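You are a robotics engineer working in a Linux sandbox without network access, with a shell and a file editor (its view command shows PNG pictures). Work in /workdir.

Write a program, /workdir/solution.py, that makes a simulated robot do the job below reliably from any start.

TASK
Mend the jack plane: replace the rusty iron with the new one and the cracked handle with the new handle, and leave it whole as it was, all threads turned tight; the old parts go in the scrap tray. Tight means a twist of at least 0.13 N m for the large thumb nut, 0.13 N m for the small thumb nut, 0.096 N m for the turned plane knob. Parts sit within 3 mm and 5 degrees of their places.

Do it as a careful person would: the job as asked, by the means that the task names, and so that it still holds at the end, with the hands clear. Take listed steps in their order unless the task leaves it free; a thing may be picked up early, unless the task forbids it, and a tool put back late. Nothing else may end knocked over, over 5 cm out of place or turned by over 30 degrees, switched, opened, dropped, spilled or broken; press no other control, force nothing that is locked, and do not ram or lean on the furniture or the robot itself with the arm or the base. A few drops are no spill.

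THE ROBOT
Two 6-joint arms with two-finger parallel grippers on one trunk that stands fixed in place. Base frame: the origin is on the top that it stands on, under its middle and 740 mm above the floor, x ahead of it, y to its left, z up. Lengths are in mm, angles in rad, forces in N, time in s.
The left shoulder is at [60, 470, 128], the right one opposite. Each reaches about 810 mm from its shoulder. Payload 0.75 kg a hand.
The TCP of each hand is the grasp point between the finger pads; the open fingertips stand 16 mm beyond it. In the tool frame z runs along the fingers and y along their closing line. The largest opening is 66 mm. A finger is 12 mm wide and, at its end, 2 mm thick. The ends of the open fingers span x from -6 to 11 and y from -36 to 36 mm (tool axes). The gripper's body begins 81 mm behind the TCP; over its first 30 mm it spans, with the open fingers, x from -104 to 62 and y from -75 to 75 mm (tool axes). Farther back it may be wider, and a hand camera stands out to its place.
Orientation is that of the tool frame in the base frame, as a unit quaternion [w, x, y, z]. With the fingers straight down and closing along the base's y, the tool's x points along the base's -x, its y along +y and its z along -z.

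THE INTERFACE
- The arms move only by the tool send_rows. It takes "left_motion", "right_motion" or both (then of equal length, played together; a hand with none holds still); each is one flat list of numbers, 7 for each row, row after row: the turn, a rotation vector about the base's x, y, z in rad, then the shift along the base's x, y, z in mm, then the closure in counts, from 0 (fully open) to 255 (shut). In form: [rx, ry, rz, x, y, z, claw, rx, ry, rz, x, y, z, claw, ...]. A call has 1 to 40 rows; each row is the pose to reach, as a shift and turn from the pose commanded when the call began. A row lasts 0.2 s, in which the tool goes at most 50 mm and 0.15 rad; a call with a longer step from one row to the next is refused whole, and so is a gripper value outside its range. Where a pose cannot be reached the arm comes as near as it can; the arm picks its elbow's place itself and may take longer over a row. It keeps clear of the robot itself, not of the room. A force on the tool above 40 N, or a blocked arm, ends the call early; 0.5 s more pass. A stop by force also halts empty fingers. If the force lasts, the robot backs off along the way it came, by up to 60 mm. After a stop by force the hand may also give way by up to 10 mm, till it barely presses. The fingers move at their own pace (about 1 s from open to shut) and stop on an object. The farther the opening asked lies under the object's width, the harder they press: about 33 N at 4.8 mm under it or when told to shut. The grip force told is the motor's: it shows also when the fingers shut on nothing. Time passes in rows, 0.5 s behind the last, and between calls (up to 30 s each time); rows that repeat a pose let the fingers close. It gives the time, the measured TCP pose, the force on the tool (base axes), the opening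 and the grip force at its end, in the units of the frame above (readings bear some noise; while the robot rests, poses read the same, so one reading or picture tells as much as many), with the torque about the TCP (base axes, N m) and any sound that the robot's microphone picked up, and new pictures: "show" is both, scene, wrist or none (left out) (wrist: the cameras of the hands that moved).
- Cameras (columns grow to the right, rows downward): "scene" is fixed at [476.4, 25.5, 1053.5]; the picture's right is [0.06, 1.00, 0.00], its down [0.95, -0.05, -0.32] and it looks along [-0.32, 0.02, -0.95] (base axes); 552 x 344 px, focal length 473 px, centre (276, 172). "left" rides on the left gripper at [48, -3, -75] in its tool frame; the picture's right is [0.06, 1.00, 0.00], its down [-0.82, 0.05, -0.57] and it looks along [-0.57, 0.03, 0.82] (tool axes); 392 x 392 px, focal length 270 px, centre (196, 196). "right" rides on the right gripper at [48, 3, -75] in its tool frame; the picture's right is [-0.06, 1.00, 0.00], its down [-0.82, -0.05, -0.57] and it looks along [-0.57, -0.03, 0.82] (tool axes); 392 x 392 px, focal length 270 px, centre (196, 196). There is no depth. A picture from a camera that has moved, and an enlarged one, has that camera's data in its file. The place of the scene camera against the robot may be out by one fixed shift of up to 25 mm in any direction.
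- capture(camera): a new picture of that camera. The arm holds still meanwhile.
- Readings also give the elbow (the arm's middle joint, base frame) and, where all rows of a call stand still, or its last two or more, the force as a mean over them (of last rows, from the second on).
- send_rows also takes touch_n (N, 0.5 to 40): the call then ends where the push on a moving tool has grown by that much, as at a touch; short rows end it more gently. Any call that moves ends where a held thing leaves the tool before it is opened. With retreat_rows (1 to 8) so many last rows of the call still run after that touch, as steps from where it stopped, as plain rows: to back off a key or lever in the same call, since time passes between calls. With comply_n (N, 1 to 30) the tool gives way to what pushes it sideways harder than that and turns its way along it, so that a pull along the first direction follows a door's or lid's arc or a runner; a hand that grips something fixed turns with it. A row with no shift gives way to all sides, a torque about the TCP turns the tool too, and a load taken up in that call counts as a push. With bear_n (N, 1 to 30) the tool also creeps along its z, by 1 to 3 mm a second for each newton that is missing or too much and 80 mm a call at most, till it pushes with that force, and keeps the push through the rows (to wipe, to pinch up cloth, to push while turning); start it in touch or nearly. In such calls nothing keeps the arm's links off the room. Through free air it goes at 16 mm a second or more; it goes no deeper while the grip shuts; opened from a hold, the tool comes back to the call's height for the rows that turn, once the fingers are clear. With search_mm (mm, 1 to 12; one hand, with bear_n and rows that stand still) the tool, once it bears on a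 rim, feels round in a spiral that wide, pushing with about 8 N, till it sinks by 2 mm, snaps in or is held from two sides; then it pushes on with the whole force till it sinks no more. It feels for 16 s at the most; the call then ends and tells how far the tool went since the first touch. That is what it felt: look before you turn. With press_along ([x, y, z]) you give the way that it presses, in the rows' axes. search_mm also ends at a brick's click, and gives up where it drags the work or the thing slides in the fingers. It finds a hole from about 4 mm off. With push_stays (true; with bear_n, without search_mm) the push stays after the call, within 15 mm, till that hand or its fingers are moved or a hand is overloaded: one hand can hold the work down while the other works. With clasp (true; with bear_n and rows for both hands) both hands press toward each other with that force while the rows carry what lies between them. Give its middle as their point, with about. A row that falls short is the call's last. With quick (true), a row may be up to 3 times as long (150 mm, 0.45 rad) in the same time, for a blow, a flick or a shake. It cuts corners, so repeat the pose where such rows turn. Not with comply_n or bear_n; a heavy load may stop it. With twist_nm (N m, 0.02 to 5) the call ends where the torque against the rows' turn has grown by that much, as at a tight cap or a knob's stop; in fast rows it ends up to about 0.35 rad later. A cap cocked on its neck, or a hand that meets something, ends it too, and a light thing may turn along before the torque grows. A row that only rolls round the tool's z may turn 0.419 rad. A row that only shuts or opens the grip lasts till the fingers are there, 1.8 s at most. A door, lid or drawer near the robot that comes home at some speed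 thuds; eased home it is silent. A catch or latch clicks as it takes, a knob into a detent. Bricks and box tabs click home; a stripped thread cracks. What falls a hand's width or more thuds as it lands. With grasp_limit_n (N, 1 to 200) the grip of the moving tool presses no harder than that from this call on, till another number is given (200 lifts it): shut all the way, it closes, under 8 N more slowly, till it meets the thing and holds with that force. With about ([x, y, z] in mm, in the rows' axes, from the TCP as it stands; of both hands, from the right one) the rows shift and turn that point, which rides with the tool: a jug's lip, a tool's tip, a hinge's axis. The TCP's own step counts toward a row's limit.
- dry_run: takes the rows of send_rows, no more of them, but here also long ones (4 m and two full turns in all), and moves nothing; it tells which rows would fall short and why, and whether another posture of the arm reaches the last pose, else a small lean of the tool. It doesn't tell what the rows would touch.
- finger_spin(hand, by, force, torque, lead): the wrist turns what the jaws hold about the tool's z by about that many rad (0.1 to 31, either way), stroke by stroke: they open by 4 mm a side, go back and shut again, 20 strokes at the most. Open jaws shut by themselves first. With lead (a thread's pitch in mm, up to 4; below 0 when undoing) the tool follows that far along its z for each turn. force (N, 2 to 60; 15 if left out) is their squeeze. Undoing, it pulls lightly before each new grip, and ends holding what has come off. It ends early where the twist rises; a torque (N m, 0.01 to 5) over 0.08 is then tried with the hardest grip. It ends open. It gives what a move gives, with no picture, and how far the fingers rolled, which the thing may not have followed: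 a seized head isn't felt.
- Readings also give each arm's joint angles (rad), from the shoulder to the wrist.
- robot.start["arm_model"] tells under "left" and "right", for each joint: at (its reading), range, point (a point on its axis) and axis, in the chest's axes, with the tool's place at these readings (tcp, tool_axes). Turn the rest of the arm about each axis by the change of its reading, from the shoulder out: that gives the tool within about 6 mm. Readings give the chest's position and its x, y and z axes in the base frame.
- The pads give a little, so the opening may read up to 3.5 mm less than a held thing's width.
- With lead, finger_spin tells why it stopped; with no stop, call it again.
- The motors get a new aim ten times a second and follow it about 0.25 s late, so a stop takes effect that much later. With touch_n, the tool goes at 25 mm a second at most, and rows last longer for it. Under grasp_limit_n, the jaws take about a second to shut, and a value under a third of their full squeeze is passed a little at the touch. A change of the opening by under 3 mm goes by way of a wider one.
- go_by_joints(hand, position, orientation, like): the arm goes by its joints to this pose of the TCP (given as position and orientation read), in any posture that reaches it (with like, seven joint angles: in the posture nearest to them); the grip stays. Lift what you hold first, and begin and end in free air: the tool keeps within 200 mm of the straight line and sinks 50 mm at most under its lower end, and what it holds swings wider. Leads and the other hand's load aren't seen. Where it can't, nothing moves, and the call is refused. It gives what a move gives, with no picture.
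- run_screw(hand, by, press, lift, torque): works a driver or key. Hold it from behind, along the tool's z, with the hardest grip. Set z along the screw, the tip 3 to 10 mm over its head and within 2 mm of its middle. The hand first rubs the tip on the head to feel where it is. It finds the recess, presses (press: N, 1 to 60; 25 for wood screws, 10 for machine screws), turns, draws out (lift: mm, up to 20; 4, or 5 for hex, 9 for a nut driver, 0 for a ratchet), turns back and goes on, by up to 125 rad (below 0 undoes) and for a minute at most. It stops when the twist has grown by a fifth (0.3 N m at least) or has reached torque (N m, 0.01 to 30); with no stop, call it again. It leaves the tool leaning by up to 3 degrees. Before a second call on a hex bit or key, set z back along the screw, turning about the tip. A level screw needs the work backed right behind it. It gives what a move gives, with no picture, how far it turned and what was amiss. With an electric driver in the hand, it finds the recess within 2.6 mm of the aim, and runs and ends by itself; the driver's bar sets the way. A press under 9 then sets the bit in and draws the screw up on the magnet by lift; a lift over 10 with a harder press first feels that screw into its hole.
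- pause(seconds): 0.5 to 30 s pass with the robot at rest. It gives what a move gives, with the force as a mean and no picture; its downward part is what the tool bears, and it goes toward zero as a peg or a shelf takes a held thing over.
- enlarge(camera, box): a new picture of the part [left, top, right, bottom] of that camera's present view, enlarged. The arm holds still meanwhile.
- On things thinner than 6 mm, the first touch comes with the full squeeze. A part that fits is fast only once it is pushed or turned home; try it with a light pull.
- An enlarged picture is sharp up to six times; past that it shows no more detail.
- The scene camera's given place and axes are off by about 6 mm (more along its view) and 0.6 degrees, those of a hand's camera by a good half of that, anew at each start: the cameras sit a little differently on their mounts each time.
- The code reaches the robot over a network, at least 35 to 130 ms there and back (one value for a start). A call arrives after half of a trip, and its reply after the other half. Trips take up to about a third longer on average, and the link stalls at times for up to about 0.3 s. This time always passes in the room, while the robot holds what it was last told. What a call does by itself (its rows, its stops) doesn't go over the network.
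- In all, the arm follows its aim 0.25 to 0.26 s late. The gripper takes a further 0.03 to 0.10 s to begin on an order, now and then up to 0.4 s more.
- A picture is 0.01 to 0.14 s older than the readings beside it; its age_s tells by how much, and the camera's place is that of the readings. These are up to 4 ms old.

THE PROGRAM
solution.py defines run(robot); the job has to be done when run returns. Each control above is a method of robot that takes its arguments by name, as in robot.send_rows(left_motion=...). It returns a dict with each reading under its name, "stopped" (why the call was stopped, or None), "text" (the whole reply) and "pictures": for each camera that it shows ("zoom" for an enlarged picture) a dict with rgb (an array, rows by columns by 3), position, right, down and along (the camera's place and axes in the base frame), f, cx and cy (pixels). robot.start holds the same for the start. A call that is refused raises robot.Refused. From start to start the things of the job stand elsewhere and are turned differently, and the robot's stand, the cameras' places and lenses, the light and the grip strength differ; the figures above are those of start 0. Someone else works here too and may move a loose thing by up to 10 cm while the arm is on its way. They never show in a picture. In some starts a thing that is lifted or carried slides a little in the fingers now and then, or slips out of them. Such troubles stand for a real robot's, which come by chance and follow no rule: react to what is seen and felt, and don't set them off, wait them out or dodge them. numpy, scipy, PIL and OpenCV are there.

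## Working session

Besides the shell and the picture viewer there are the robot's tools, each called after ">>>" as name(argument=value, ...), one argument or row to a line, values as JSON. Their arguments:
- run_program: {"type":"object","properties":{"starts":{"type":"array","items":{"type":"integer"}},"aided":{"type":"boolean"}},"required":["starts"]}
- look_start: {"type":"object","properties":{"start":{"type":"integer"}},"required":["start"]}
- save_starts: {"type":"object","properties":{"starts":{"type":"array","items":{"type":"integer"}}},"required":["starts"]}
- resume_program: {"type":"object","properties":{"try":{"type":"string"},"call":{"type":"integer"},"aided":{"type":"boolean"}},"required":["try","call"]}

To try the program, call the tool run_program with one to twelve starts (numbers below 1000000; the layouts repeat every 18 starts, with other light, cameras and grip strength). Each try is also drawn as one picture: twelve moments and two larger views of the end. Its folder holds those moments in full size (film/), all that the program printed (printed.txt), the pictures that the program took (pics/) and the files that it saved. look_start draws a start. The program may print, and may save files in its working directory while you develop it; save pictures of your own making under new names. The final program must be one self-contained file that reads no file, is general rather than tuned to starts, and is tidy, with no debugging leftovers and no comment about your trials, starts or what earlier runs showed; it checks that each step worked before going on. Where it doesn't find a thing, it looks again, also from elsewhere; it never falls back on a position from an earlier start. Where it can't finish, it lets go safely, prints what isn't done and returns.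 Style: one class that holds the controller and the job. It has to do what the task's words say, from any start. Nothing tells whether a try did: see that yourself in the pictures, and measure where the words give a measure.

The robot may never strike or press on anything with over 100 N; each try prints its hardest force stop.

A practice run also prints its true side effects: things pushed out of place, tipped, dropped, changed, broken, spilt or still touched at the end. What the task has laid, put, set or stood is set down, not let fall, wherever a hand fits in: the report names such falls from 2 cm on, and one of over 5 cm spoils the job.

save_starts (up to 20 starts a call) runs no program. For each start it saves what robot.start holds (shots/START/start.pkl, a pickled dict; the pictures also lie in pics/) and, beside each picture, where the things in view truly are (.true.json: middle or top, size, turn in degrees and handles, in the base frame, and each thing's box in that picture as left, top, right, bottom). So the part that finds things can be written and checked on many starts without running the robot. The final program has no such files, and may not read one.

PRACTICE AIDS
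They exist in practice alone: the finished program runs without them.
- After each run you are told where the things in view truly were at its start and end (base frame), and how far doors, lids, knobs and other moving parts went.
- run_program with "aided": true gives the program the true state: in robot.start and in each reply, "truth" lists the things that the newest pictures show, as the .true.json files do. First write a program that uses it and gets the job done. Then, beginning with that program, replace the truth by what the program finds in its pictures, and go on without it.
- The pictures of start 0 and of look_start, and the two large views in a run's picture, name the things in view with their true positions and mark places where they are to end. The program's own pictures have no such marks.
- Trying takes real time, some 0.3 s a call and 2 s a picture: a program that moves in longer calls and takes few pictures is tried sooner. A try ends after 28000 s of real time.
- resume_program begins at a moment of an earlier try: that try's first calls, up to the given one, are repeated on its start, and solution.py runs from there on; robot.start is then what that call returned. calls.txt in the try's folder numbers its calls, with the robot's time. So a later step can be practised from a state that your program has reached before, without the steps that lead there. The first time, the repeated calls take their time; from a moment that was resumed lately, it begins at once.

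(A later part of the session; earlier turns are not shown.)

```bash
cd /workdir && sed -n 1,300p src/e_work.py
```

```text
    # ----------------------------------------------------------------------- planning
    def height(self, name):
        """How far a part is over its seat."""
        return (inv(self.places["plane"]) @ self.place_of(name))[2, 3] - PARTS[name]["seat"][2, 3]

    def on_bolt(self, name):
        return norm((inv(self.places["plane"]) @ self.place_of(name) - PARTS[name]["seat"])[:2, 3]) < 7

    def in_tray(self, name):
        points = moved(inv(self.places["tray"]) @ self.place_of(name), FOOTPRINTS[name])
        return name in self.places and (abs(points.mean(axis=0)[:2]) < (70, 95)).all() and points[:, 2].min() < 14

    def lies_ready(self, name):
        """Whether a part rests the right way up on the mat, with room round it."""
        place = self.place_of(name)
        lying = place @ inv(PARTS[name]["lying"])
        return (name in self.places and tilt(lying) < 5 and abs(lying[2, 3]) < 5 and self.margin(place[None, :3, 3]) > 20
                and self.rooms(name, [place], 1)[0] > 8)

    def strain(self, hand, tool, opening, points, lift):
        """What speaks against working with the tool at this pose and so far over it; infinite where it cannot."""
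        joints = self.solve(hand, tool)
        if joints is None or self.solve(hand, pose((0, 0, lift)) @ tool, joints) is None:
            return np.inf
        back = tool @ pose((0, 0, -70))
        room = min(self.clearance(way, opening, points)
                   for way in (tool, (tool + back) / 2, back, pose((0, 0, lift)) @ tool))
        if room < -1.5 or self.solve(hand, back, joints) is None:
            return np.inf
        reach = norm(tool[:2, 3] - 200 * tool[:2, 2] - SHOULDERS[hand])
        return (2 / max(room, 0.25) - 4 * min(room, 0) + max(reach - 400, 220 - reach, 0) / 150
                + 2 * max(1.5 - leeway(self.arms[hand], joints), 0) + max(abs(joints[5]) - 2.6, 0)
                + max(self.trespass(tool), self.trespass(back)) / 12 + 0.3 * (hand != self.busy))

    def gape(self, tool, width, points):
        """How much wider than a thing the fingers open to get round it: less than usual where there is no room."""
        return max((GAPE, 9, 5), key=lambda gape: min(self.clearance(tool, width + gape, points), 0))

    def takes(self, name, place, grips, lift=60):
        """The easiest ways to take a part from a place with these grips, one of each kind: cost, hand and grip."""
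        points, takes = self.obstacles([name]), {}
        for grip, cost in grips:
            tool, width = place @ grip, span(name, grip)
            if tool[2, 2] < -0.2 and self.clearance(tool, width, points) > -1:
                gape = self.gape(tool, width, points)
                for hand in HANDS:
                    takes.setdefault((hand, *squared(name, grip).round(1).flat), []).append(
                        (cost + (GAPE - gape) / 3 + 1.5 * self.failures[name, hand, grip.tobytes()]
                         + self.strain(hand, tool, width + gape, points, lift), hand, grip))
        takes = sorted((min(kind, key=first) for kind in takes.values()), key=first)
        return [take for take in takes[:20] if take[0] < np.inf]

    def plan(self, name, targets, worst=np.inf, onward=None, place=None):
        """The hand, grip and target that serve best to move a part, or None; early targets are preferred.

        Grips have to be better than worst. onward tells whether the work can go on from a target. With place, the
        part is imagined to rest there."""
        if not targets:
            return None
        grips = [(grip, cost) for grip, cost in self.grips[name]
                 if cost < worst and (targets[0][0] @ squared(name, grip))[2, 2] < -0.4]
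        if place is not None:
            takes = self.takes(name, place, grips)
        else:
            takes = [(0, hand, inv(grip)) for hand, (held, grip) in self.held.items() if held == name] or self.takes(
                name, self.place_of(name), grips, PARTS[name]["entry"] + 25 if self.on_bolt(name) else 60)
        points, best = self.obstacles([name]), (np.inf, None)
        for rank, (target, lift) in enumerate(targets):
            choice = best
            for cost, hand, grip in takes:
                hold = squared(name, grip)
                if cost + 0.03 * rank + 0.2 < choice[0] and (target @ hold)[2, 2] < -0.4:
                    tool = target @ hold if lift > 70 else landing(name, target, hold)
                    cost += 0.03 * rank + self.strain(hand, tool, span(name, grip) + GAPE, points, lift)
                    choice = min(choice, (cost, (hand, grip, target)), key=first)
            if choice is not best and (onward is None or onward(target)):
                best = choice
        return best[1]

    def rooms(self, name, targets, floor):
        """The room, seen from above, that a part would have at each of the targets."""
        points = self.obstacles([name])
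        taken = cKDTree(points[points[:, 2] > floor][:, :2])
        return taken.query([moved(target, FOOTPRINTS[name])[:, :2] for target in targets])[0].min(axis=1)

    def spots(self, name, near, rest):
        """Places on the bare bench with room round them for a part that rests in that way, the nearest first."""
        cells = GRID[::4, ::5][(norm(GRID[::4, ::5] - near, axis=2) < 280) & (self.margins[::4, ::5] > 45)]
        targets = [pose((*cell, 0), yaw) @ rest for cell in cells for yaw in range(0, 360, 45)]
        targets = [target for target in targets if self.margin(moved(target, FOOTPRINTS[name])).min() > 30]
        if not targets:
            return []
        rooms = self.rooms(name, targets, 1)
        middles = np.array(targets)[:, :2, 3]
        order = np.argsort(norm(middles - near, axis=1) + 4 * np.maximum(45 - rooms, 0)
                           + 2 * np.maximum(170 - norm(middles, axis=1), 0) + 3 * np.maximum(20 - middles[:, 0], 0)
                           + np.maximum(90 - self.margin(middles), 0))
        order = order[rooms[order] > 14]
        return [(targets[k], 60) for k in np.r_[order[:24], order[24:600:7]]]

    def rest_spots(self, name):
        """Places on the rest from which the new iron can be taken to its seat, the easiest first."""
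        if name != "new iron" or "rest" not in self.places:
            return []
        points, seat = self.obstacles([name]), self.places["plane"] @ IRON_SEAT

        def cost(target):
            return min(self.strain(hand, target @ grip, span(name, grip) + GAPE, points, 60)
                       + self.strain(hand, seat @ grip, span(name, grip) + GAPE, points, 75)
                       for hand in HANDS for grip, cost in PARTS[name]["grips"] if cost < 2)

        targets = [self.places["rest"] @ pose((0, y, 0), yaw) @ pose((x, 0, 0))
                   for x, y, yaw in product((6, 15), (8, 35), (0, 180, 172, -172))]
        costs = np.array([cost(target) for target in targets])
        return [(targets[k], 60) for k in np.argsort(costs) if costs[k] < min(costs.min() + 3, 99)]

    def tray_spots(self, name, rest):
        """Places on the tray's floor for a part that rests in that way; an iron goes to one side, to leave room."""
        tray = self.places["tray"]
        layout = np.array(list(product((-40, -15, 0, 15, 40), (-60, -45, 0, 45, 60), (0, 90, 180, 270))))
        targets = [tray @ pose((x, y, 4), yaw) @ rest for x, y, yaw in layout]
        rooms = self.rooms(name, targets, tray[2, 3] + 5.5)
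        order = np.argsort(-np.minimum(rooms, 22) - 9 * ("iron" in name) * (layout[:, 1] != 0), kind="stable")
        return [(targets[k], 60) for k in order[rooms[order] > 12]]

    def swing(self, hand, name):
        """The widest range of the last joint in which the hand can work a nut or the knob."""
        place, points = self.places["plane"] @ PARTS[name]["seat"], self.obstacles([name])
        tool, best, low = place @ PARTS[name]["grips"][0][0], (0.0, 0.0), None
        joints = self.solve(hand, tool)
        joints = self.solve(hand, tool @ pose(yaw=180)) if joints is None else joints
        if joints is None or self.solve(hand, pose((0, 0, 45)) @ self.tool(hand, joints), joints) is None:
            return best
        for angle in np.linspace(-2.9, 2.9, 30):
            tool = self.tool(hand, np.r_[joints[:5], angle])
            clear = self.clearance(tool, PARTS[name]["width"] + GAPE, points[points[:, 2] > place[2, 3]]) > 2
            low = (angle if low is None else low) if clear and self.trespass(tool) < 15 else None
            if low is not None and angle - low > best[1] - best[0]:
                best = low, angle
        return best

    # ----------------------------------------------------------------------- handling
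    def approach(self, hand, name, grip):
        """Brings the open fingers round a part, looking all the way; grip is the tool's pose on the part."""
        thing, width = "plane" if name in self.fitted else name, span(name, grip)
        opening = width + self.gape(self.place_of(name) @ grip, width, self.obstacles([name]))
        self.set_opening(hand, opening, grasp_limit_n=200)
        if thing in self.turns:
            sides = [self.place_of(name) @ grip @ pose((0, 0, -50), yaw) for yaw in (150, -150, 100, -100)]
            points = self.obstacles()
            for tool in [tool for tool in sides if self.strain(hand, tool, opening, points, 0) < 2][:1]:
                self.travel(hand, tool)
                self.look(hand, thing)
        self.travel(hand, self.place_of(name) @ grip @ pose((0, 0, -70)))
        self.look(hand, thing)
        self.glide(hand, self.place_of(name) @ grip @ pose((0, 0, -35)))
        self.settle(hand, self.place_of(name) @ grip @ pose((0, 0, -35)), 2)
        self.look(hand, thing)
        self.glide(hand, self.place_of(name) @ grip, 10)
        self.look(hand, thing)
        self.settle(hand, self.place_of(name) @ grip)

    def close(self, hand, name, width, force=200):
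        self.set_opening(hand, 0, grasp_limit_n=force)
        if abs(self.opening(hand) - width + 1.5) > 3:
            raise RuntimeError(f"the fingers missed the {name}")

    def take(self, hand, name, place):
        """Notes that the hand holds the part, which is at that place."""
        self.held[hand] = name, inv(squared(name, inv(place) @ self.tool(hand)))
        self.widths[hand] = self.opening(hand)
        self.fitted.discard(name)
        self.places.pop(name, None)

    def lose(self, hand):
        """Notes that the load has to be looked for under the hand."""
        name = self.held[hand][0]
        place = self.place_of(name) if self.on_bolt(name) else levelled(name, self.place_of(name))
        del self.held[hand]
        self.assume(name, place, 8, 15)
        self.lost.add(name)

    def rise(self, hand, height):
        self.glide(hand, pose((0, 0, height)) @ self.tool(hand), 10)

    def pull(self, hand, goal, **options):
        """Takes the load up to the goal; tells, by the lag and the force, whether it came freely."""
        self.glide(hand, goal, 7, **options)
        return 1.5 * (goal - self.tool(hand))[2, 3] - self.now[hand + "_contact_force"][2] < 14

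    def lift(self, hand):
        """Lifts the load along its bolt or away from what is near, by stages so that one that sticks is felt."""
        load, tool, points = self.held[hand], self.tool(hand), self.obstacles()

        def room(way):
            tools = [pose(share * way) @ tool for share in (0.4, 1)]
            if self.solve(hand, tools[1]) is None:
                return -np.inf
            return sum(min(self.clearance(tool, self.opening(hand), points, load), 10) for tool in tools)

        if self.on_bolt(load[0]):
            way = np.array([0, 0, max(PARTS[load[0]]["entry"] + 15 - self.height(load[0]), 16)])
        else:
            ways = [moved(pose(yaw=yaw), (aside, 0, 40)) for aside in (0, 15) for yaw in range(0, 360, 45)]
            way = max(ways, key=lambda way: room(way) - norm(way[:2]) / 5)
        for share in np.linspace(16 / way[2], 1, 1 + int(way[2] / 14)):
            if not self.pull(hand, pose(share * way) @ tool):
                self.glide(hand, tool, 6)
                self.lose(hand)
                raise RuntimeError(f"the {load[0]} sticks")

    def centre(self, hand, name, force=200):
        """Shuts the fingers on a loose nut, which slides into the middle between them."""
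        self.close(hand, name, PARTS[name]["width"], force)
        tool = self.tool(hand)
        self.places[name] = pose(-tool[:3, 1] * (inv(tool) @ self.places[name])[1, 3]) @ self.places[name]

    def grip_nut(self, hand, name, grip):
        """Grips a loose nut crosswise first, where there is room, so that it ends on the wrist's axis."""
        opening, points, tool = span(name, grip) + GAPE, self.obstacles([name]), self.place_of(name) @ grip
        angle = self.reach(hand, tool)[5]
        turns = [turn for turn in (90, -90, 60, -60) if abs(angle - np.radians(turn)) < 2.9 and all(
            self.strain(hand, tool @ pose(yaw=yaw), opening, points, 0) < 3 for yaw in (turn / 2, turn))]
        self.approach(hand, name, grip @ pose(yaw=turns[0] if turns else 0))
        if turns:
            self.centre(hand, name, 16)
            self.set_opening(hand, opening)
            self.roll(hand, angle)
        self.centre(hand, name)

    def pick(self, hand, name, grip):
        if hand in self.held:
            return
        self.failures[name, hand, grip.tobytes()] += 1
        if name in self.turns and tilt(grip) > 170 and tilt(self.place_of(name)) < 30:
            self.grip_nut(hand, name, grip)
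        else:
            self.approach(hand, name, grip)
            self.close(hand, name, span(name, grip))
        self.take(hand, name, self.place_of(name))
        self.lift(hand)
        self.inspect(self.photo(hand))
        self.failures[name, hand, grip.tobytes()] -= 1

    def let_go(self, hand):
        """Opens the fingers and draws them back."""
        del self.held[hand]
        self.set_opening(hand, self.widths[hand] + GAPE)
        self.glide(hand, self.tool(hand) @ pose((0, 0, -45)), 12)

    def put(self, hand, target, support=None):
        """Sets the load down on the bench, or on a support whose place is checked first."""
        name = self.held[hand][0]
        self.travel(hand, pose((0, 0, 45)) @ landing(name, target, inv(self.held[hand][1])))
        if support:
            on_support = inv(self.places[support]) @ target
            self.look(hand, support)
            target = self.places[support] @ on_support
        else:
            self.inspect(self.photo(hand))
        tool = landing(name, target, inv(self.held[hand][1]))
        self.glide(hand, pose((0, 0, 6)) @ tool, 10)
        self.settle(hand, pose((0, 0, 6)) @ tool, 1.5)
        self.glide(hand, pose((0, 0, -2)) @ tool, 4)
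        self.ease(hand)
        shift = (self.place_of(name) - target)[:2, 3]
        self.assume(name, pose((*shift, 0)) @ target, (0.2, 0.2, 3), (2, 2, 0.3))
        self.let_go(hand)
        self.look(hand, name)

    def move(self, name, targets, worst=np.inf, onward=None, support=None):
        """Takes a part to one of the targets; tells whether there was a way to."""
        choice = self.plan(name, targets, worst, onward)
        if choice is not None:
            hand, grip, target = choice
            self.pick(hand, name, grip)
            self.put(hand, target, support)
        return choice is not None

    def turn_over(self, name, near):
        """Sets a part down so that the next move can bring it nearer to the right way up; tells if there was a way."""
        rests = resting(name)

        def onward(place, better):
            targets = [(pose((*place[:2, 3], 0), yaw) @ rest, 60) for rest in better for yaw in range(0, 360, 45)]
            return self.plan(name, targets, place=place)

        return any(self.move(name, self.spots(name, near, rests[k]), onward=partial(onward, better=rests[:k]))
                   for k in range(1, len(rests)))

    def lay_out(self, name, near, onward=None):
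        """Sets a part the right way up on its rest or near a point, if possible where the work can go on from."""
        if self.move(name, self.rest_spots(name)):
            return
        for _ in range(4):
            spots = self.spots(name, near, PARTS[name]["lying"])
            checks = (onward, None) if onward else (None,)
            if any(self.move(name, spots, worst, check) for check in checks for worst in (3, np.inf)):
                return
```

```bash
cd /workdir && sed -n 300,600p src/e_work.py
```

```text
                return
            if not self.turn_over(name, near):
                break
        raise RuntimeError(f"there is no way to set the {name} down")

    def fetch(self, name, seats):
        """Takes a part in a grip that serves for one of these poses on its seat; gives the hand."""
        targets = [(seat, max(PARTS[name]["entry"] + 35, 71)) for seat in seats]
        choice = self.plan(name, targets, 2)
        if choice is None:
            self.lay_out(name, (self.place_of(name) + seats[0])[:2, 3] / 2,
                         lambda place: self.plan(name, targets, 3, place=place))
            choice = self.plan(name, targets, 3)
        if choice is None:
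            raise RuntimeError(f"there is no way to bring the {name} to its seat")
        self.pick(choice[0], name, choice[1])
        return choice[0]

    def over_seat(self, hand, name, height, aside=(0, 0), yaw=0.0):
        """The tool's pose that holds the load so high over its seat; a nut keeps the turn that it has."""
        seat, grip = self.places["plane"] @ pose((*aside, height)) @ PARTS[name]["seat"], self.held[hand][1]
        if name not in self.turns:
            return seat @ pose(yaw=yaw) @ inv(grip)
        return seat @ gripping((0, 0, -FINGERTIP), heading(inv(seat) @ self.tool(hand)) + 180) @ pose(-grip[:3, 3])

    def thread(self, hand, name, depth, attempt, **options):
        """Feeds the load's hole so far over the end of its bolt, a little aside on later attempts.

        The shoulder alone makes the last of the way, since each further joint would scatter it sideways."""
        entry = PARTS[name]["entry"]
        inward = unit(moved(inv(self.places["plane"]), (*SHOULDERS[hand], 0))[:2] - PARTS[name]["seat"][:2, 3])
        aside = 0.4 * inward + moved(pose(yaw=137 * attempt), (0.75 * np.sqrt(max(attempt - 1, 0)), 0, 0))[:2]
        self.glide(hand, self.over_seat(hand, name, entry + 5), 8)
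        self.look(hand, "plane")
        joints = self.reach(hand, self.over_seat(hand, name, entry - 1, aside), self.joints(hand))
        self.settle(hand, self.tool(hand, self.dipped(hand, joints, -4.5)), 0.45, self.held[hand][1][:3, 3], 10)
        self.play(hand, [self.dipped(hand, self.joints(hand), self.height(name) - entry + depth)], 2.5, **options)

    def lower(self, hand, name, height, pace, yaw=0.0):
        """Lowers the load along its bolt; gives how far it stays over that height."""
        self.glide(hand, self.over_seat(hand, name, height, yaw=yaw), pace)
        self.look(hand, "plane")
        return self.height(name) - height

    def verify(self, hand, name):
        """Checks that a part sits on its seat, from several sides if one look leaves doubt."""
        place = self.gauge(name, self.look(hand, "plane"))
        if place is None or not self.seated(name, place, 1.6 if name in self.turns else 1):
            self.assume(name, self.place_of(name) if place is None else place, 3, 3)
            if not self.study(hand, name):
                self.lost.add(name)
            if name not in self.fitted or self.slack(name) > 2.5:
                raise RuntimeError(f"the {name} does not sit right")

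    # ----------------------------------------------------------------------- threads
    def wrist_for(self, name):
        """The hand that works a thread best, and the range of its last joint there."""
        place = self.places["plane"] @ PARTS[name]["seat"]
        swings = {hand: self.swing(hand, name) for hand in self.held or HANDS}
        hand = max(swings, key=lambda hand: min(np.ptp(swings[hand]), 4) - norm(place[:2, 3] - SHOULDERS[hand]) / 60
                   - 99 * (np.ptp(swings[hand]) < 0.75))
        if np.ptp(swings[hand]) < 0.75:
            raise RuntimeError(f"there is no room to turn the {name}")
        return hand, *swings[hand]

    def round_grip(self, hand, name, angle, height=0.0):
        """The tool's pose on a seated nut or knob, so high over the usual grip, with the last joint at that angle."""
        seat, grip = self.places["plane"] @ PARTS[name]["seat"], pose((0, 0, height)) @ PARTS[name]["grips"][0][0]
        for yaw in (0, 180):
            joints = self.solve(hand, seat @ grip @ pose(yaw=yaw))
            if joints is not None:
                return grip @ pose(yaw=yaw + np.degrees(joints[5] - angle))
        raise RuntimeError(f"the {hand} arm cannot reach the {name}")

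    def regrip(self, hand, name, angle, force=200):
        """Opens, turns the wrist back to that angle, centres the fingers anew and shuts them."""
        self.set_opening(hand, PARTS[name]["width"] + GAPE)
        if self.adrift[hand]:
            self.anchor(hand)
        self.roll(hand, angle)
        self.look(hand, "plane")
        self.settle(hand, self.place_of(name) @ self.round_grip(hand, name, self.joints(hand)[5], self.slack(name)), 0.7)
        self.close(hand, name, PARTS[name]["width"], force)

    def tug(self, hand):
        """Pulls a nut lightly upward; tells whether it came free, and else goes back."""
        tool, aim = self.tool(hand), self.aims[hand]
        if all(self.pull(hand, pose((0, 0, height)) @ tool, relax=False) for height in (7, 15)):
            return True
        self.send(hand, [(self.aims[hand] + aim) / 2, aim, aim])
        return False

    def unscrew(self, name):
        """Runs a nut off its bolt and lifts it."""
        hand, low, high = self.wrist_for(name)
        self.approach(hand, name, self.round_grip(hand, name, low, self.slack(name)))
        self.close(hand, name, PARTS[name]["width"])
        self.turns[name] = self.slack(name) / PITCH
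        while self.turns[name] < 2 * TURNS:
            self.roll(hand, high)
            self.turns[name] += (high - low) / (2 * np.pi)
            grip = inv(self.tool(hand)) @ pose((0, 0, self.slack(name))) @ self.place_of(name)
            if self.turns[name] > TURNS - 0.5 and self.tug(hand):
                self.take(hand, name, self.tool(hand) @ grip)
                self.rise(hand, 12)
                self.look(hand, "plane")
                return
            self.regrip(hand, name, low)
        raise RuntimeError(f"the {name} does not come off")

    def start_nut(self, name):
        """Sets a nut on its bolt and turns it till the thread has it; gives the hand and the range of its wrist."""
        entry, seat = PARTS[name]["entry"], PARTS[name]["seat"]
        self.fetch(name, [self.places["plane"] @ seat @ pose(yaw=yaw) for yaw in range(0, 360, 45)])
        hand, low, high = self.wrist_for(name)
        self.travel(hand, self.places["plane"] @ seat @ self.round_grip(hand, name, low, entry + 25))
        for angle in ((low + high) / 2, high):
            self.look(hand, "plane")
            self.roll(hand, angle)
        self.look(hand, "plane")
        for attempt in range(9):
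            self.thread(hand, name, entry - TURNS * PITCH + 4, attempt, relax=False)
            self.roll(hand, low, 0.3)
            self.ease(hand)
            if not self.tug(hand):
                del self.held[hand]
                self.fitted.add(name)
                self.turns[name] = TURNS - (high - low) / (2 * np.pi)
                return hand, low, high
            self.roll(hand, high)
        raise RuntimeError(f"the thread does not take the {name}")

    def wring(self, hand, needed):
        """Turns the wrist on in steps that shrink as the twist grows; gives the greatest twist that lasted."""
        twists = [0.0] * 4
        while len(twists) < 22 and np.mean(twists[-4:]) < 2 * needed:
            step = np.clip(1000 * (3.3 * needed - twists[-1]) / STIFFNESS[5], 0, 0.025)
            self.send(hand, [self.aims[hand] - step * np.eye(6)[5]] * 2)
            twists.append(self.now[hand + "_torque"][2])
        return np.convolve(twists, np.ones(4) / 4).max()

    def tighten(self, hand, name, angle):
        """Turns a nut or the knob in short strokes with the full grip; tells whether it has got tight.

        It has once it bears twice the twist that it needs, or, where the fingers slip before that, a third
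        more than it needs in several strokes."""
        needed, firm = PARTS[name]["torque"], 0
        for stroke in range(8):
            self.regrip(hand, name, angle)
            twist = self.wring(hand, needed)
            self.turns[name] -= (angle - self.joints(hand)[5]) / (2 * np.pi)
            firm += twist > 1.35 * needed
            if twist >= 2 * needed or firm == 4:
                self.set_opening(hand, PARTS[name]["width"] + GAPE)
                self.rise(hand, 35)
                return True
            if stroke > 0 and twist < 0.6 * needed:
                break
        return False

    # ----------------------------------------------------------------------- the steps
    def stand_up(self, name):
        if tilt(self.place_of(name)) > 10 or self.held:
            self.pictures = []
            self.lay_out(name, self.place_of(name)[:2, 3])

    def set_aside(self, name):
        if name in self.fitted and name in self.turns:
            self.unscrew(name)
        if not self.lies_ready(name):
            self.lay_out(name, self.place_of(name)[:2, 3])

    def scrap(self, name):
        """Takes an old part to the tray, if need be by way of a spot that the other hand reaches."""
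        if self.in_tray(name):
            return
        spots = self.tray_spots(name, posture(name, self.place_of(name))[0])
        if not self.move(name, spots, 3 if self.on_bolt(name) else np.inf, support="tray"):
            spots = self.tray_spots(name, PARTS[name]["lying"])
            self.lay_out(name, (self.places["tray"] + self.place_of(name))[:2, 3] / 2,
                         lambda place: self.plan(name, spots, place=place))
            self.move(name, spots, support="tray")
        if not self.in_tray(name):
            raise RuntimeError(f"the {name} is not in the tray")

    def fit(self, name):
        """Puts an iron, the cap or a handle over its bolt and down on its seat."""
        if name in self.fitted:
            return
        entry, hand = PARTS[name]["entry"], self.fetch(name, [self.places["plane"] @ PARTS[name]["seat"]])
        self.travel(hand, self.over_seat(hand, name, entry + 20))
        self.look(hand, "plane")
        for attempt in range(9):
            self.thread(hand, name, 5, attempt)
            if self.lower(hand, name, entry - 9, 3) < 3.7:
                break
        else:
            raise RuntimeError(f"the {name} does not go over its bolt")
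        for height in (*np.arange(entry - 25, 20, -25), 14, 6):
            if self.lower(hand, name, height, 6) > 6:
                raise RuntimeError(f"the {name} sticks on its bolt")
            self.settle(hand, self.over_seat(hand, name, height), 0.7, self.held[hand][1][:3, 3], 3)
        for yaw in (0, 2, 0, -2, 0, 4, 0, -4, 0):
            if self.lower(hand, name, -2, 3, yaw) < 4 and yaw == 0:
                break
        else:
            raise RuntimeError(f"the {name} does not go down on its seat")
        self.fitted.add(name)
        self.let_go(hand)
        self.verify(hand, name)

    def screw_on(self, name):
        """Runs a nut or the knob home and turns it tight."""
        if name in self.fitted and name != "knob" and abs(self.turns[name]) > 2.5:
            self.unscrew(name)
        if name in self.fitted:
            hand, low, high = self.wrist_for(name)
            self.approach(hand, name, self.round_grip(hand, name, high, self.slack(name)))
        else:
            hand, low, high = self.start_nut(name)
        home = self.turns[name] == 0
        while not (home and self.tighten(hand, name, min(high, (low + high) / 2 + 0.25))):
            if self.turns[name] < -4:
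                raise RuntimeError(f"the {name} does not run home")
            self.regrip(hand, name, high, 16)
            home = not self.roll(hand, low, 0.3 if self.turns[name] > 1.5 else 0.15, twist_nm=0.09)
            self.turns[name] -= (high - self.joints(hand)[5]) / (2 * np.pi)
        if self.turns[name] > 2.5:
            raise RuntimeError(f"the {name} jams on its bolt")
        self.turns[name] = 0.0
        if name != "knob":
            self.verify(hand, name)

    # ----------------------------------------------------------------------- the whole
    def back_off(self):
        """Gets the working hand clear after a mishap."""
        hand = self.busy
        if hand in self.held and not self.holds(hand):
            self.lose(hand)
        if hand not in self.held and self.claws[hand] == 255:
            self.set_opening(hand, self.opening(hand) + GAPE)
        if self.adrift[hand]:
            self.anchor(hand)
        if hand in self.held:
            self.lift(hand)
        elif self.clearance(self.tool(hand), self.opening(hand), self.obstacles()) < 25:
            tool = self.tool(hand)
            goals = (tool @ pose((0, 0, -55)), tool @ pose((0, 0, -25)), pose((0, 0, 30)) @ tool)
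            for goal in [goal for goal in goals if self.line(hand, self.joints(hand), goal, 9)][:1]:
                self.glide(hand, goal, 12)

    def recover(self, name, tries):
        """Finds again what has been lost; if nothing has, starts afresh with the part that was being worked on."""
        if self.busy:
            self.back_off()
        if name and not self.lost:
            if self.held:
                self.lay_out(name, self.place_of(name)[:2, 3])
            self.lost = {"plane", name} - self.fitted
        for thing in sorted(self.lost | ({"plane"} if name and tries > 1 else set()), key=lambda thing: thing in PARTS):
            self.search(thing)

    def attempt(self, step, name):
        """Does a step, and after a mishap recovers and tries again; tells whether it got done."""
        for tries in range(7):
            try:
                if tries:
                    self.recover(name, tries)
                step(name) if name else step()
                return True
            except (RuntimeError, ValueError, LookupError, self.robot.Refused) as mishap:
                print(f"Mishap: {mishap}.")
        return False

    def withdraw(self):
        """Sets down what a hand still holds, and takes the hands away from the work."""
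        for hand, (name, _) in list(self.held.items()):
            if self.on_bolt(name) or not self.move(name, self.spots(name, self.tool(hand)[:2, 3], resting(name)[0])):
                while self.now[hand + "_contact_force"][2] < 6:
                    self.rise(hand, -8)
                self.let_go(hand)
        if self.busy:
            self.park(self.busy)

    def mend(self):
        """Does the job. The large nut is tightened once more at the end, since what it clamps may have settled."""
        steps = [(self.survey, None), (self.stand_up, "new handle"), (self.locate, "new iron"),
                 (self.set_aside, "large nut"), (self.set_aside, "cap"), (self.scrap, "rusty iron"),
                 (self.fit, "new iron"), (self.fit, "cap"), (self.screw_on, "large nut"),
                 (self.set_aside, "small nut"), (self.scrap, "cracked handle"), (self.fit, "new handle"),
                 (self.screw_on, "small nut"), (self.screw_on, "knob"), (self.screw_on, "large nut")]
        while steps and self.attempt(*steps[0]):
            del steps[0]
        self.lost.clear()
        self.attempt(self.withdraw, None)
        undone = ", ".join(f"{step.__name__.replace('_', ' ')} {name or 'the bench'}" for step, name in steps)
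        print(f"Not done: {undone}." if undone else "The plane is mended.")


def run(robot):
    PlaneMender(robot).mend()
```

```bash
cd /workdir && cat src/b_parts.py
```

```text
# --------------------------------------------------------------------------- the things (mm)
UP, DOWN = (0, 0, 1), (0, 0, -1)
STUD, ROD, KNOB, RAMP, COLLAR = -16.3, 97.7, -120.3, 12.0, 16.2


def body_mesh():
    """The bare plane: its origin is the middle of the sole, and x runs from the toe to the heel."""
    wall = [(-150, 0), (150, 0), (150, 7.6), (13.3, 10.3), (-14.6, 21.1), (-41.1, 26.3), (-60.2, 26.3),
            (-80.6, 22.1), (-105.4, 10.1), (-150, 7.1)]
    return joined(prism(wall, 24.6, 28, STEEL), prism(wall, -28, -24.6, STEEL),
                  block((-150, 150), (-24.6, 24.6), (0, 5.6), PLAIN),
                  prism([(-51, 5.6), (20.3, 5.6), (20.3, 21.3), (-51, 6.2)], -24.5, 24.5, PLAIN),
                  placed(lathe([(3, 12), (3, 50.3), (1.9, 52)], PLAIN, 12, 50), pose((STUD, 0, 0))),
                  placed(lathe([(3, 6), (3, 106.3), (1.9, 108)], PLAIN, 12, 50), pose((ROD, 0, 0))))


def knob_mesh():
    return lathe([(14, 0), (13.9, 3), (10.1, 10), (9.3, 14), (11, 20), (18.7, 32), (20.15, 38), (17.5, 46),
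                  (10.7, 50), (5, 51)], WOOD, 32)


def iron_mesh(tone):
    blade = prism([(-60, -2), (60, -2), (60, 2), (-51, 2), (-60, -1.7)], -23.7, 23.7, tone)
    return joined(blade, mark(circle(4, 2.05), UP, HOLE), mark([(-51, -23.7, 2.02), (-51, 23.7, 2.02)], UP, PLAIN))


def cap_mesh():
    mesh = prism([(-42.7, -9.6), (29.7, 6.5), (30.1, 16.8), (17.9, 24.2), (-14.5, 24.4), (-29.9, 11.3),
                  (-42.8, -6.3)], -21.85, 21.85, RED)
    mesh["sharp"][:] = True
    return joined(mesh, mark(circle(4, 24.5), UP, HOLE),
                  placed(mark(circle(4, -0.2), DOWN, HOLE), pose(pitch=-12.5)))


def nut_mesh(radius):
    return joined(lathe([(COLLAR / 2, 0), (COLLAR / 2, 4.2)], BRASS),
                  lathe([(radius, 4.2), (radius, 12.6), (radius - 0.7, 13.5)], BRASS),
                  mark(circle(radius - 0.5, 13.4), UP, HOLE), mark(circle(3.1, 13.55), UP, HOLE),
                  mark(circle(3.1, -0.05), DOWN, HOLE))


def handle_mesh(tone):
    profile = [(-39.4, 0), (39, 0), (40.1, 8), (28.5, 15.8), (14.5, 71.4), (15.8, 79.6), (28.1, 87.2), (29.1, 93.4),
               (-17.2, 94.1), (-23.2, 85.8), (-21.9, 68.4), (-11.7, 25.7), (-19.5, 15.1), (-39, 11.6)]
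    return joined(prism(profile, -11.9, 11.9, tone, 1.1), mark(circle(4, 94), UP, HOLE))


def rest_mesh():
    """The rest, in the frame of the iron that lies on it."""
    return joined(block((-39, -31), (-25, 85), (-14, -2), GREY), block((31, 39), (-25, 85), (-14, -2), GREY))


def tray_mesh():
    walls = [block((-85, 85), (y - 1.5, y + 1.5), (4, 28), GREY) for y in (-108.5, 108.5)]
    walls += [block((x - 1.5, x + 1.5), (-107, 107), (4, 28), GREY) for x in (-83.5, 83.5)]
    return joined(block((-85, 85), (-110, 110), (0, 4), GREY), *walls)


def stand_mesh(margin=0):
    """The robot's trunk and the feet of its arms, with the margin that the controller keeps round these."""
    trunk = loft([circle(radius, z) + (x, 0, 0) for radius, x, z in
                  ((46, 0, 0), (46, 0, 45), (40, 0, 46), (40, 0, 100), (26, -4, 101), (26, -105, 500))], DARK)
    foot = lathe([(105 + margin, 0), (105 + margin, 22 + 2.3 * margin), (65 + margin, 23 + 2.3 * margin),
                  (65 + margin, 90 + margin), (50, 170)], DARK)
    return joined(trunk, placed(foot, pose((60, 470, 0))), placed(foot, pose((60, -470, 0))))


def finger_mesh(opening):
    sections = ((15.2, 8.4, -1.5, 0, 1.8), (0, 11.4, -6.9, 1.44, 8.6), (-30, 17.4, -17.8, 4.4, 21.8),
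                (-50, 21, -25, 6.4, 31))
    return joined(*[loft([[(x, side * (opening / 2 + y), z) for x, y in ((near, inner), (far, inner), (far, outer),
                                                                          (near, outer))]
                          for z, near, far, inner, outer in sections], DARK, 179) for side in (1, -1)])


def gripping(shift, yaw=0.0, lean=0.0):
    """The tool's pose with its fingertips at a point: straight down, then leant about the closing line."""
    return pose(shift, yaw, lean) @ np.diag([-1.0, 1, -1, 1]) @ pose((0, 0, -FINGERTIP))


def grips_across(shift, leans):
    """Grips that close along the part's y, with the camera on either side, and what speaks against each."""
    return [(gripping(shift, yaw, lean if yaw == 0 else -lean) @ pose((-PAD_MIDDLE, 0, 0)), cost)
            for lean, cost in leans for yaw in (0, 180)]


def grips_by_waist():
    """Grips that close across a handle's waist, from all sides: with them a handle that lies is stood up."""
    return [(pose((1.5, 0, 45), 0, -13.7) @ gripping((0, 0, slide), yaw, side * lean) @ pose((-PAD_MIDDLE, 0, 4)), 3.0)
            for yaw, side, lean, slide in product((90, -90), (1, -1), (30, 45, 60, 75, 90, 135), (0, 7, -10))]


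def grips_round(height, leans=(0,), cost=0.0, step=20):
    """Grips on a round thing's axis from all sides, with the pads' middle on it where they lean."""
    return [(gripping((0, 0, height), yaw, lean) @ pose((-PAD_MIDDLE * (lean % 180 != 0), 0, 0)), cost)
            for lean in leans for yaw in range(0, 360, step)]


IRON_SEAT = pose((STUD - 0.4, 0, 15.5), 0, -RAMP)
SLANTS = ((45, 4), (-45, 4), (135, 4), (-135, 4))
NUT = {"lying": pose(), "weight": 0.4, "torque": 0.13,
       "grips": grips_round(2.5) + grips_round(7, (0, 20, -20), 3.5, 30) + grips_round(11, (180, 160, -160), 4, 30)
       + grips_round(8, (45, -45, 135, -135), 4, 30) + grips_round(8, (90, -90), 4, 180)
       + grips_round(3.5, (180, 165, -165), 6, 30)}
DISC, ON_REST = pose((0, 0, 8.85)), pose((0, 0, 14))
IRON = {"seat": IRON_SEAT, "lying": pose((0, 0, 2)), "width": 47.4, "entry": 39.5, "weight": 1.74,
        "grips": grips_across((47.5, 0, -6), ((0, 0), (-12, 0.3))) + grips_across((47.5, 0, -1.2), ((0, 2),))
        + grips_across((0, 0, -6), ((0, 3), (15, 3.2), (-15, 3.2)))
        + [grip for x, lean in product((0, -20, 20, -45, -54, 54), (0, 25, -25))
           for grip in grips_across((x, 0, -1.2), ((lean, 4 + abs(x) / 40 + abs(lean) / 20),))]}
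HANDLE = {"seat": pose((ROD, 0, 6)), "lying": pose(), "width": 23.8, "waist": 40.3, "entry": 102, "weight": 0.7,
          "grips": grips_across((0, 0, 66), ((0, 0), (20, 0.6), (-20, 0.6))) + grips_by_waist()
          + [grip for z, lean in product((25, 45, 70), (35, 50, 65, 90, 120))
             for grip in grips_across((0, 0, z), ((lean, 4), (-lean, 4)))]}
PARTS = {
    "large nut": {**NUT, "mesh": nut_mesh(14.9), "seat": pose((STUD, 0, 43)), "width": 29.6, "entry": 9},
    "small nut": {**NUT, "mesh": nut_mesh(11), "seat": pose((ROD, 0, 100)), "width": 22, "entry": 8},
    "knob": {"mesh": knob_mesh(), "seat": pose((KNOB, 0, 6)), "width": 40, "grips": grips_round(32), "torque": 0.096},
    "cap": {"mesh": cap_mesh(), "seat": pose((STUD, 0, 17.8)), "lying": pose((0, 0, 0.1), 0, 12.5), "width": 43.7,
            "waist": 23.6, "entry": 34.5, "weight": 3.0,
            "grips": grips_across((-2, 0, 11), ((0, 0), (20, 3), (-20, 3), (160, 4), (-160, 4), *SLANTS))
            + [grip for x, z in ((-2, 16), (-20, 8), (15, 13)) for grip in grips_across((x, 0, z), ((0, 3.5), *SLANTS))]
            + [(pose((5, 0, 12.5), 0, -6, roll) @ gripping((0, 0, 6), yaw, lean) @ pose((-PAD_MIDDLE, 0, 0)), 4)
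               for roll, yaw, lean in product((90, -90), (0, 180), (0, 35, -35, 50, -50))]},
    "rusty iron": {**IRON, "mesh": iron_mesh(RUST)},
    "new iron": {**IRON, "mesh": iron_mesh(STEEL)},
    "cracked handle": {**HANDLE, "mesh": handle_mesh(ASH)},
    "new handle": {**HANDLE, "mesh": handle_mesh(WOOD)},
}
MESHES = {"plane": body_mesh(), "tray": tray_mesh(), "rest": rest_mesh(), "stand": stand_mesh(),
          **{name: part["mesh"] for name, part in PARTS.items()}}
SKINS = {name: skin(stand_mesh(22), 12.0) if name == "stand" else skin(mesh, 4.0) for name, mesh in MESHES.items()}
FOOTPRINTS = {name: SKINS[name]["points"][::len(SKINS[name]["points"]) // 60] for name in PARTS}


def resting(name):
    """The ways in which a thing may rest on the bench, the usual one first."""
    if name not in PARTS:
        return [pose()]
    if "iron" in name:
        return [PARTS[name]["lying"]]
    turns = [pose(pitch=90), pose(pitch=-90)] if "nut" in name else [pose(roll=90), pose(roll=-90)]
    turns = [pose(pitch=88)] * (name == "cap") + turns + [pose(pitch=97.3), pose(pitch=-102)] * ("handle" in name)
    turns += [pose(roll=180)] * ("handle" not in name)
    return [PARTS[name]["lying"], *(pose((0, 0, -moved(turn, MESHES[name]["a"])[:, 2].min())) @ turn for turn in turns)]


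def posture(name, place):
    """The way of resting that is nearest to that place, and by how many degrees it is off."""
    rest = min(resting(name), key=lambda rest: tilt(place @ inv(rest)))
    return rest, tilt(place @ inv(rest))


def levelled(name, place, floor=0.0):
    """The nearest place at which a thing rests flat on a floor at that height."""
    rest = posture(name, place)[0]
    return pose((*place[:2, 3], floor), heading(place @ inv(rest))) @ rest


def usual(name, place):
    """Of the places at which a part looks the same, the one with a nut's y level or with an iron's face up."""
    if "nut" in name:
        return place @ pose(yaw=np.degrees(np.arctan2(place[2, 1], place[2, 0])))
    return place @ pose(roll=180 * ("iron" in name and tilt(place) > 90))


def squared(name, grip):
    """The same grip, with a nut counted as turned so that the fingers close along its y."""
    return pose(yaw=np.degrees(np.arctan2(grip[0, 1], grip[1, 1])) * ("nut" in name)) @ grip


def span(name, grip):
    """A part's width between the fingers."""
    if "nut" in name and grip[2, 2] > 0.9 and moved(grip, (0, 0, FINGERTIP))[2] < 5.2:
        return COLLAR
    return PARTS[name]["waist" if "waist" in PARTS[name] and abs(grip[1, 1]) < 0.5 else "width"]


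def landing(name, target, grip):
    """The tool's pose for setting a part down at the target, raised where the fingertips would touch first."""
    tips = moved(target @ grip, [(x, y, FINGERTIP) for x in (-2, 8) for y in (-30, 30)])[:, 2].min()
    floor = min(moved(target, MESHES[name]["a"])[:, 2].min(), 4)
    return pose((0, 0, max(floor + 2 - tips, 0))) @ target @ grip


# --------------------------------------------------------------------------- the arms
STIFFNESS = 1000 * np.array([43, 265, 227, 10, 37, 10.4])
HAND_BOXES = (((-28, -76, -118), (28, 76, -81)), ((-104, -27, -160), (0, 27, -93)), ((0, -16, -105), (63, 16, -69)),
              ((-45, -45, -250), (45, 45, -100)))
HAND_CORNERS = np.array([corner for box in HAND_BOXES for corner in product(*zip(*box))] + [(0, 0, FINGERTIP)])


def arm_of(model, chest):
    """The six turning joints of an arm in the base frame, with the first and the last counted alike on both arms."""
    used = [k for k, axis in enumerate(model["axis"]) if norm(axis) > 0.5]
    axes = unit(np.array(model["axis"])[used])
    tool = pose(np.add(model["tcp"], chest))
    tool[:3, :3] = Rotation.from_matrix(np.transpose(model["tool_axes"])).as_matrix()
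    signs = np.sign([-axes[0, 2], 1, 1, 1, 1, -axes[5] @ tool[:3, 2]])
    axes *= signs[:, None]
    return {"used": used, "signs": signs, "at": signs * np.array(model["at"])[used], "tool": tool, "axes": axes,
            "range": np.sort(signs[:, None] * np.array(model["range"])[used]), "elbow room": 25,
            "points": np.array(model["point"])[used] + chest, "cross": np.cross(np.eye(3), axes[:, None])}


def forward(arm, joints):
    """The tool's pose, and how it turns and shifts with each joint."""
    angles = (joints - arm["at"])[:, None, None]
    turns = np.eye(3) + np.sin(angles) * arm["cross"] + (1 - np.cos(angles)) * (arm["cross"] @ arm["cross"])
    links = np.tile(np.eye(4), (6, 1, 1))
    links[:, :3, :3], links[:, :3, 3] = turns, arm["points"] - np.einsum("kij,kj->ki", turns, arm["points"])
    frames = np.array(list(accumulate(links, np.matmul)))
    tool = frames[-1] @ arm["tool"]
    axes = np.einsum("kij,kj->ki", frames[:, :3, :3], arm["axes"])
    points = np.einsum("kij,kj->ki", frames[:, :3, :3], arm["points"]) + frames[:, :3, 3]
    return tool, np.c_[axes, np.cross(axes, tool[:3, 3] - points)].T


def bent(arm, joints, errors):
    """The tool's true pose, given the errors: joint offsets, sag, the tool's seat and the shoulder's place."""
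    slopes = forward(arm, joints)[1]
    tool = forward(arm, joints + errors[:6] + errors[6:12] * slopes[5] / 400)[0] @ nudge(errors[12:18])
    tool[:3, 3] += errors[18:]
    return tool, slopes


def gap(start, end):
    """The turn and the shift, in base axes, that lead from one pose to another."""
    return np.r_[turn_of(end[:3, :3] @ start[:3, :3].T), end[:3, 3] - start[:3, 3]]


def leeway(arm, joints, give=0):
    """How far a posture keeps from the joints' limits, a straight wrist and the wall, in tenths of a rad or in cm.

    The last two may be neared by as much as give."""
    slopes = forward(arm, joints)[1]
    elbow_out = np.cross(slopes[3:, 1] - slopes[3:, 2], slopes[:3, 1])[1] * np.sign(arm["points"][1, 1])
    return min(*10 * (joints - arm["range"][:, 0]), *10 * (arm["range"][:, 1] - joints),
               10 * (joints[4] - 0.27) + give, (arm["elbow room"] - elbow_out) / 10 + give)


def backward(arm, goal, errors, near=None, give=0):
    """The joint angles that bring the tool to the goal, or None; the last joint may stop a little short."""
    out = goal[:3, 3] - 200 * goal[:3, 2] - arm["points"][1]
    if not 150 < norm(out) < 596:
        return None
    if near is None:
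        joints = np.array([-np.arctan2(out[1], out[0]), 0.2, 1.5, 0, 1.4, 0])
        joints[5] = -np.radians(heading(inv(forward(arm, joints)[0]) @ goal))
    else:
        joints = np.array(near)
    for _ in range(25):
        tool, slopes = bent(arm, joints, errors)
        step = np.linalg.solve(slopes, gap(tool, goal))
        joints += step / max(1, abs(step).max() / 0.6)
        if abs(step).max() < 1e-4:
            angle = (joints[5] + np.pi) % (2 * np.pi) - np.pi
            joints[5] = np.clip(angle, *(arm["range"][5] + (0.03, -0.03)))
            return joints if leeway(arm, joints, give) > 0.2 and abs(angle - joints[5]) < 0.08 else None
    return None


def friction(arm, joints):
    """How far the aim must lead each joint to move it down (first row) or up (second row)."""
    reach = abs(forward(arm, joints)[1][5, 1])
    return np.array([[-3.5, -5 - 0.078 * reach, -11.5, -1.5, -2.2, -3], [3, -5, 0, 1.5, 2.2, 3]]) / 1000


def quietest_step(slopes, miss):
    """The step of some of the joints that leaves the least miss, given that each moved joint scatters."""
    steps = [np.linalg.lstsq(slopes * chosen, miss, rcond=None)[0] * chosen
             for chosen in np.array(list(product((0, 1), repeat=6)))[1:]]
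    scatter = (0.0016 * norm(slopes, axis=0)) ** 2
    return min(steps, key=lambda step: norm(slopes @ step - miss) ** 2 + scatter @ (step != 0))


def hand_gaps(points, opening):
    """The least distance of points, given in the tool's frame, from the fingers and from the rest of the hand."""
    x, y, z = points[:, 0], abs(points[:, 1]), points[:, 2]
    back = FINGERTIP - z
    fingers = np.max([-back, -81 - z, opening / 2 - y, 0.92 * (y - opening / 2 - 2.5 - 0.42 * back),
                      x - 9 - 0.19 * back, 0.94 * (-x - 3 - 0.34 * back)], axis=0)
    return fingers.min(initial=99), min(box_gap(points, low, high) for low, high in HAND_BOXES)


def passes(name, grip):
    """Whether the open fingers get to that grip without touching the part on their way."""
    return all(min(hand_gaps(moved(inv(grip @ pose((0, 0, -back))), SKINS[name]["points"]),
                             span(name, grip) + GAPE)) > 2.5 - 2 * ("nut" in name) for back in (0, 15, 30, 50))


def box_gap(points, low, high):
    beyond = np.maximum(np.subtract(low, points), np.subtract(points, high))
    return (norm(np.maximum(beyond, 0), axis=1) + np.minimum(beyond.max(axis=1), 0)).min(initial=99)
```

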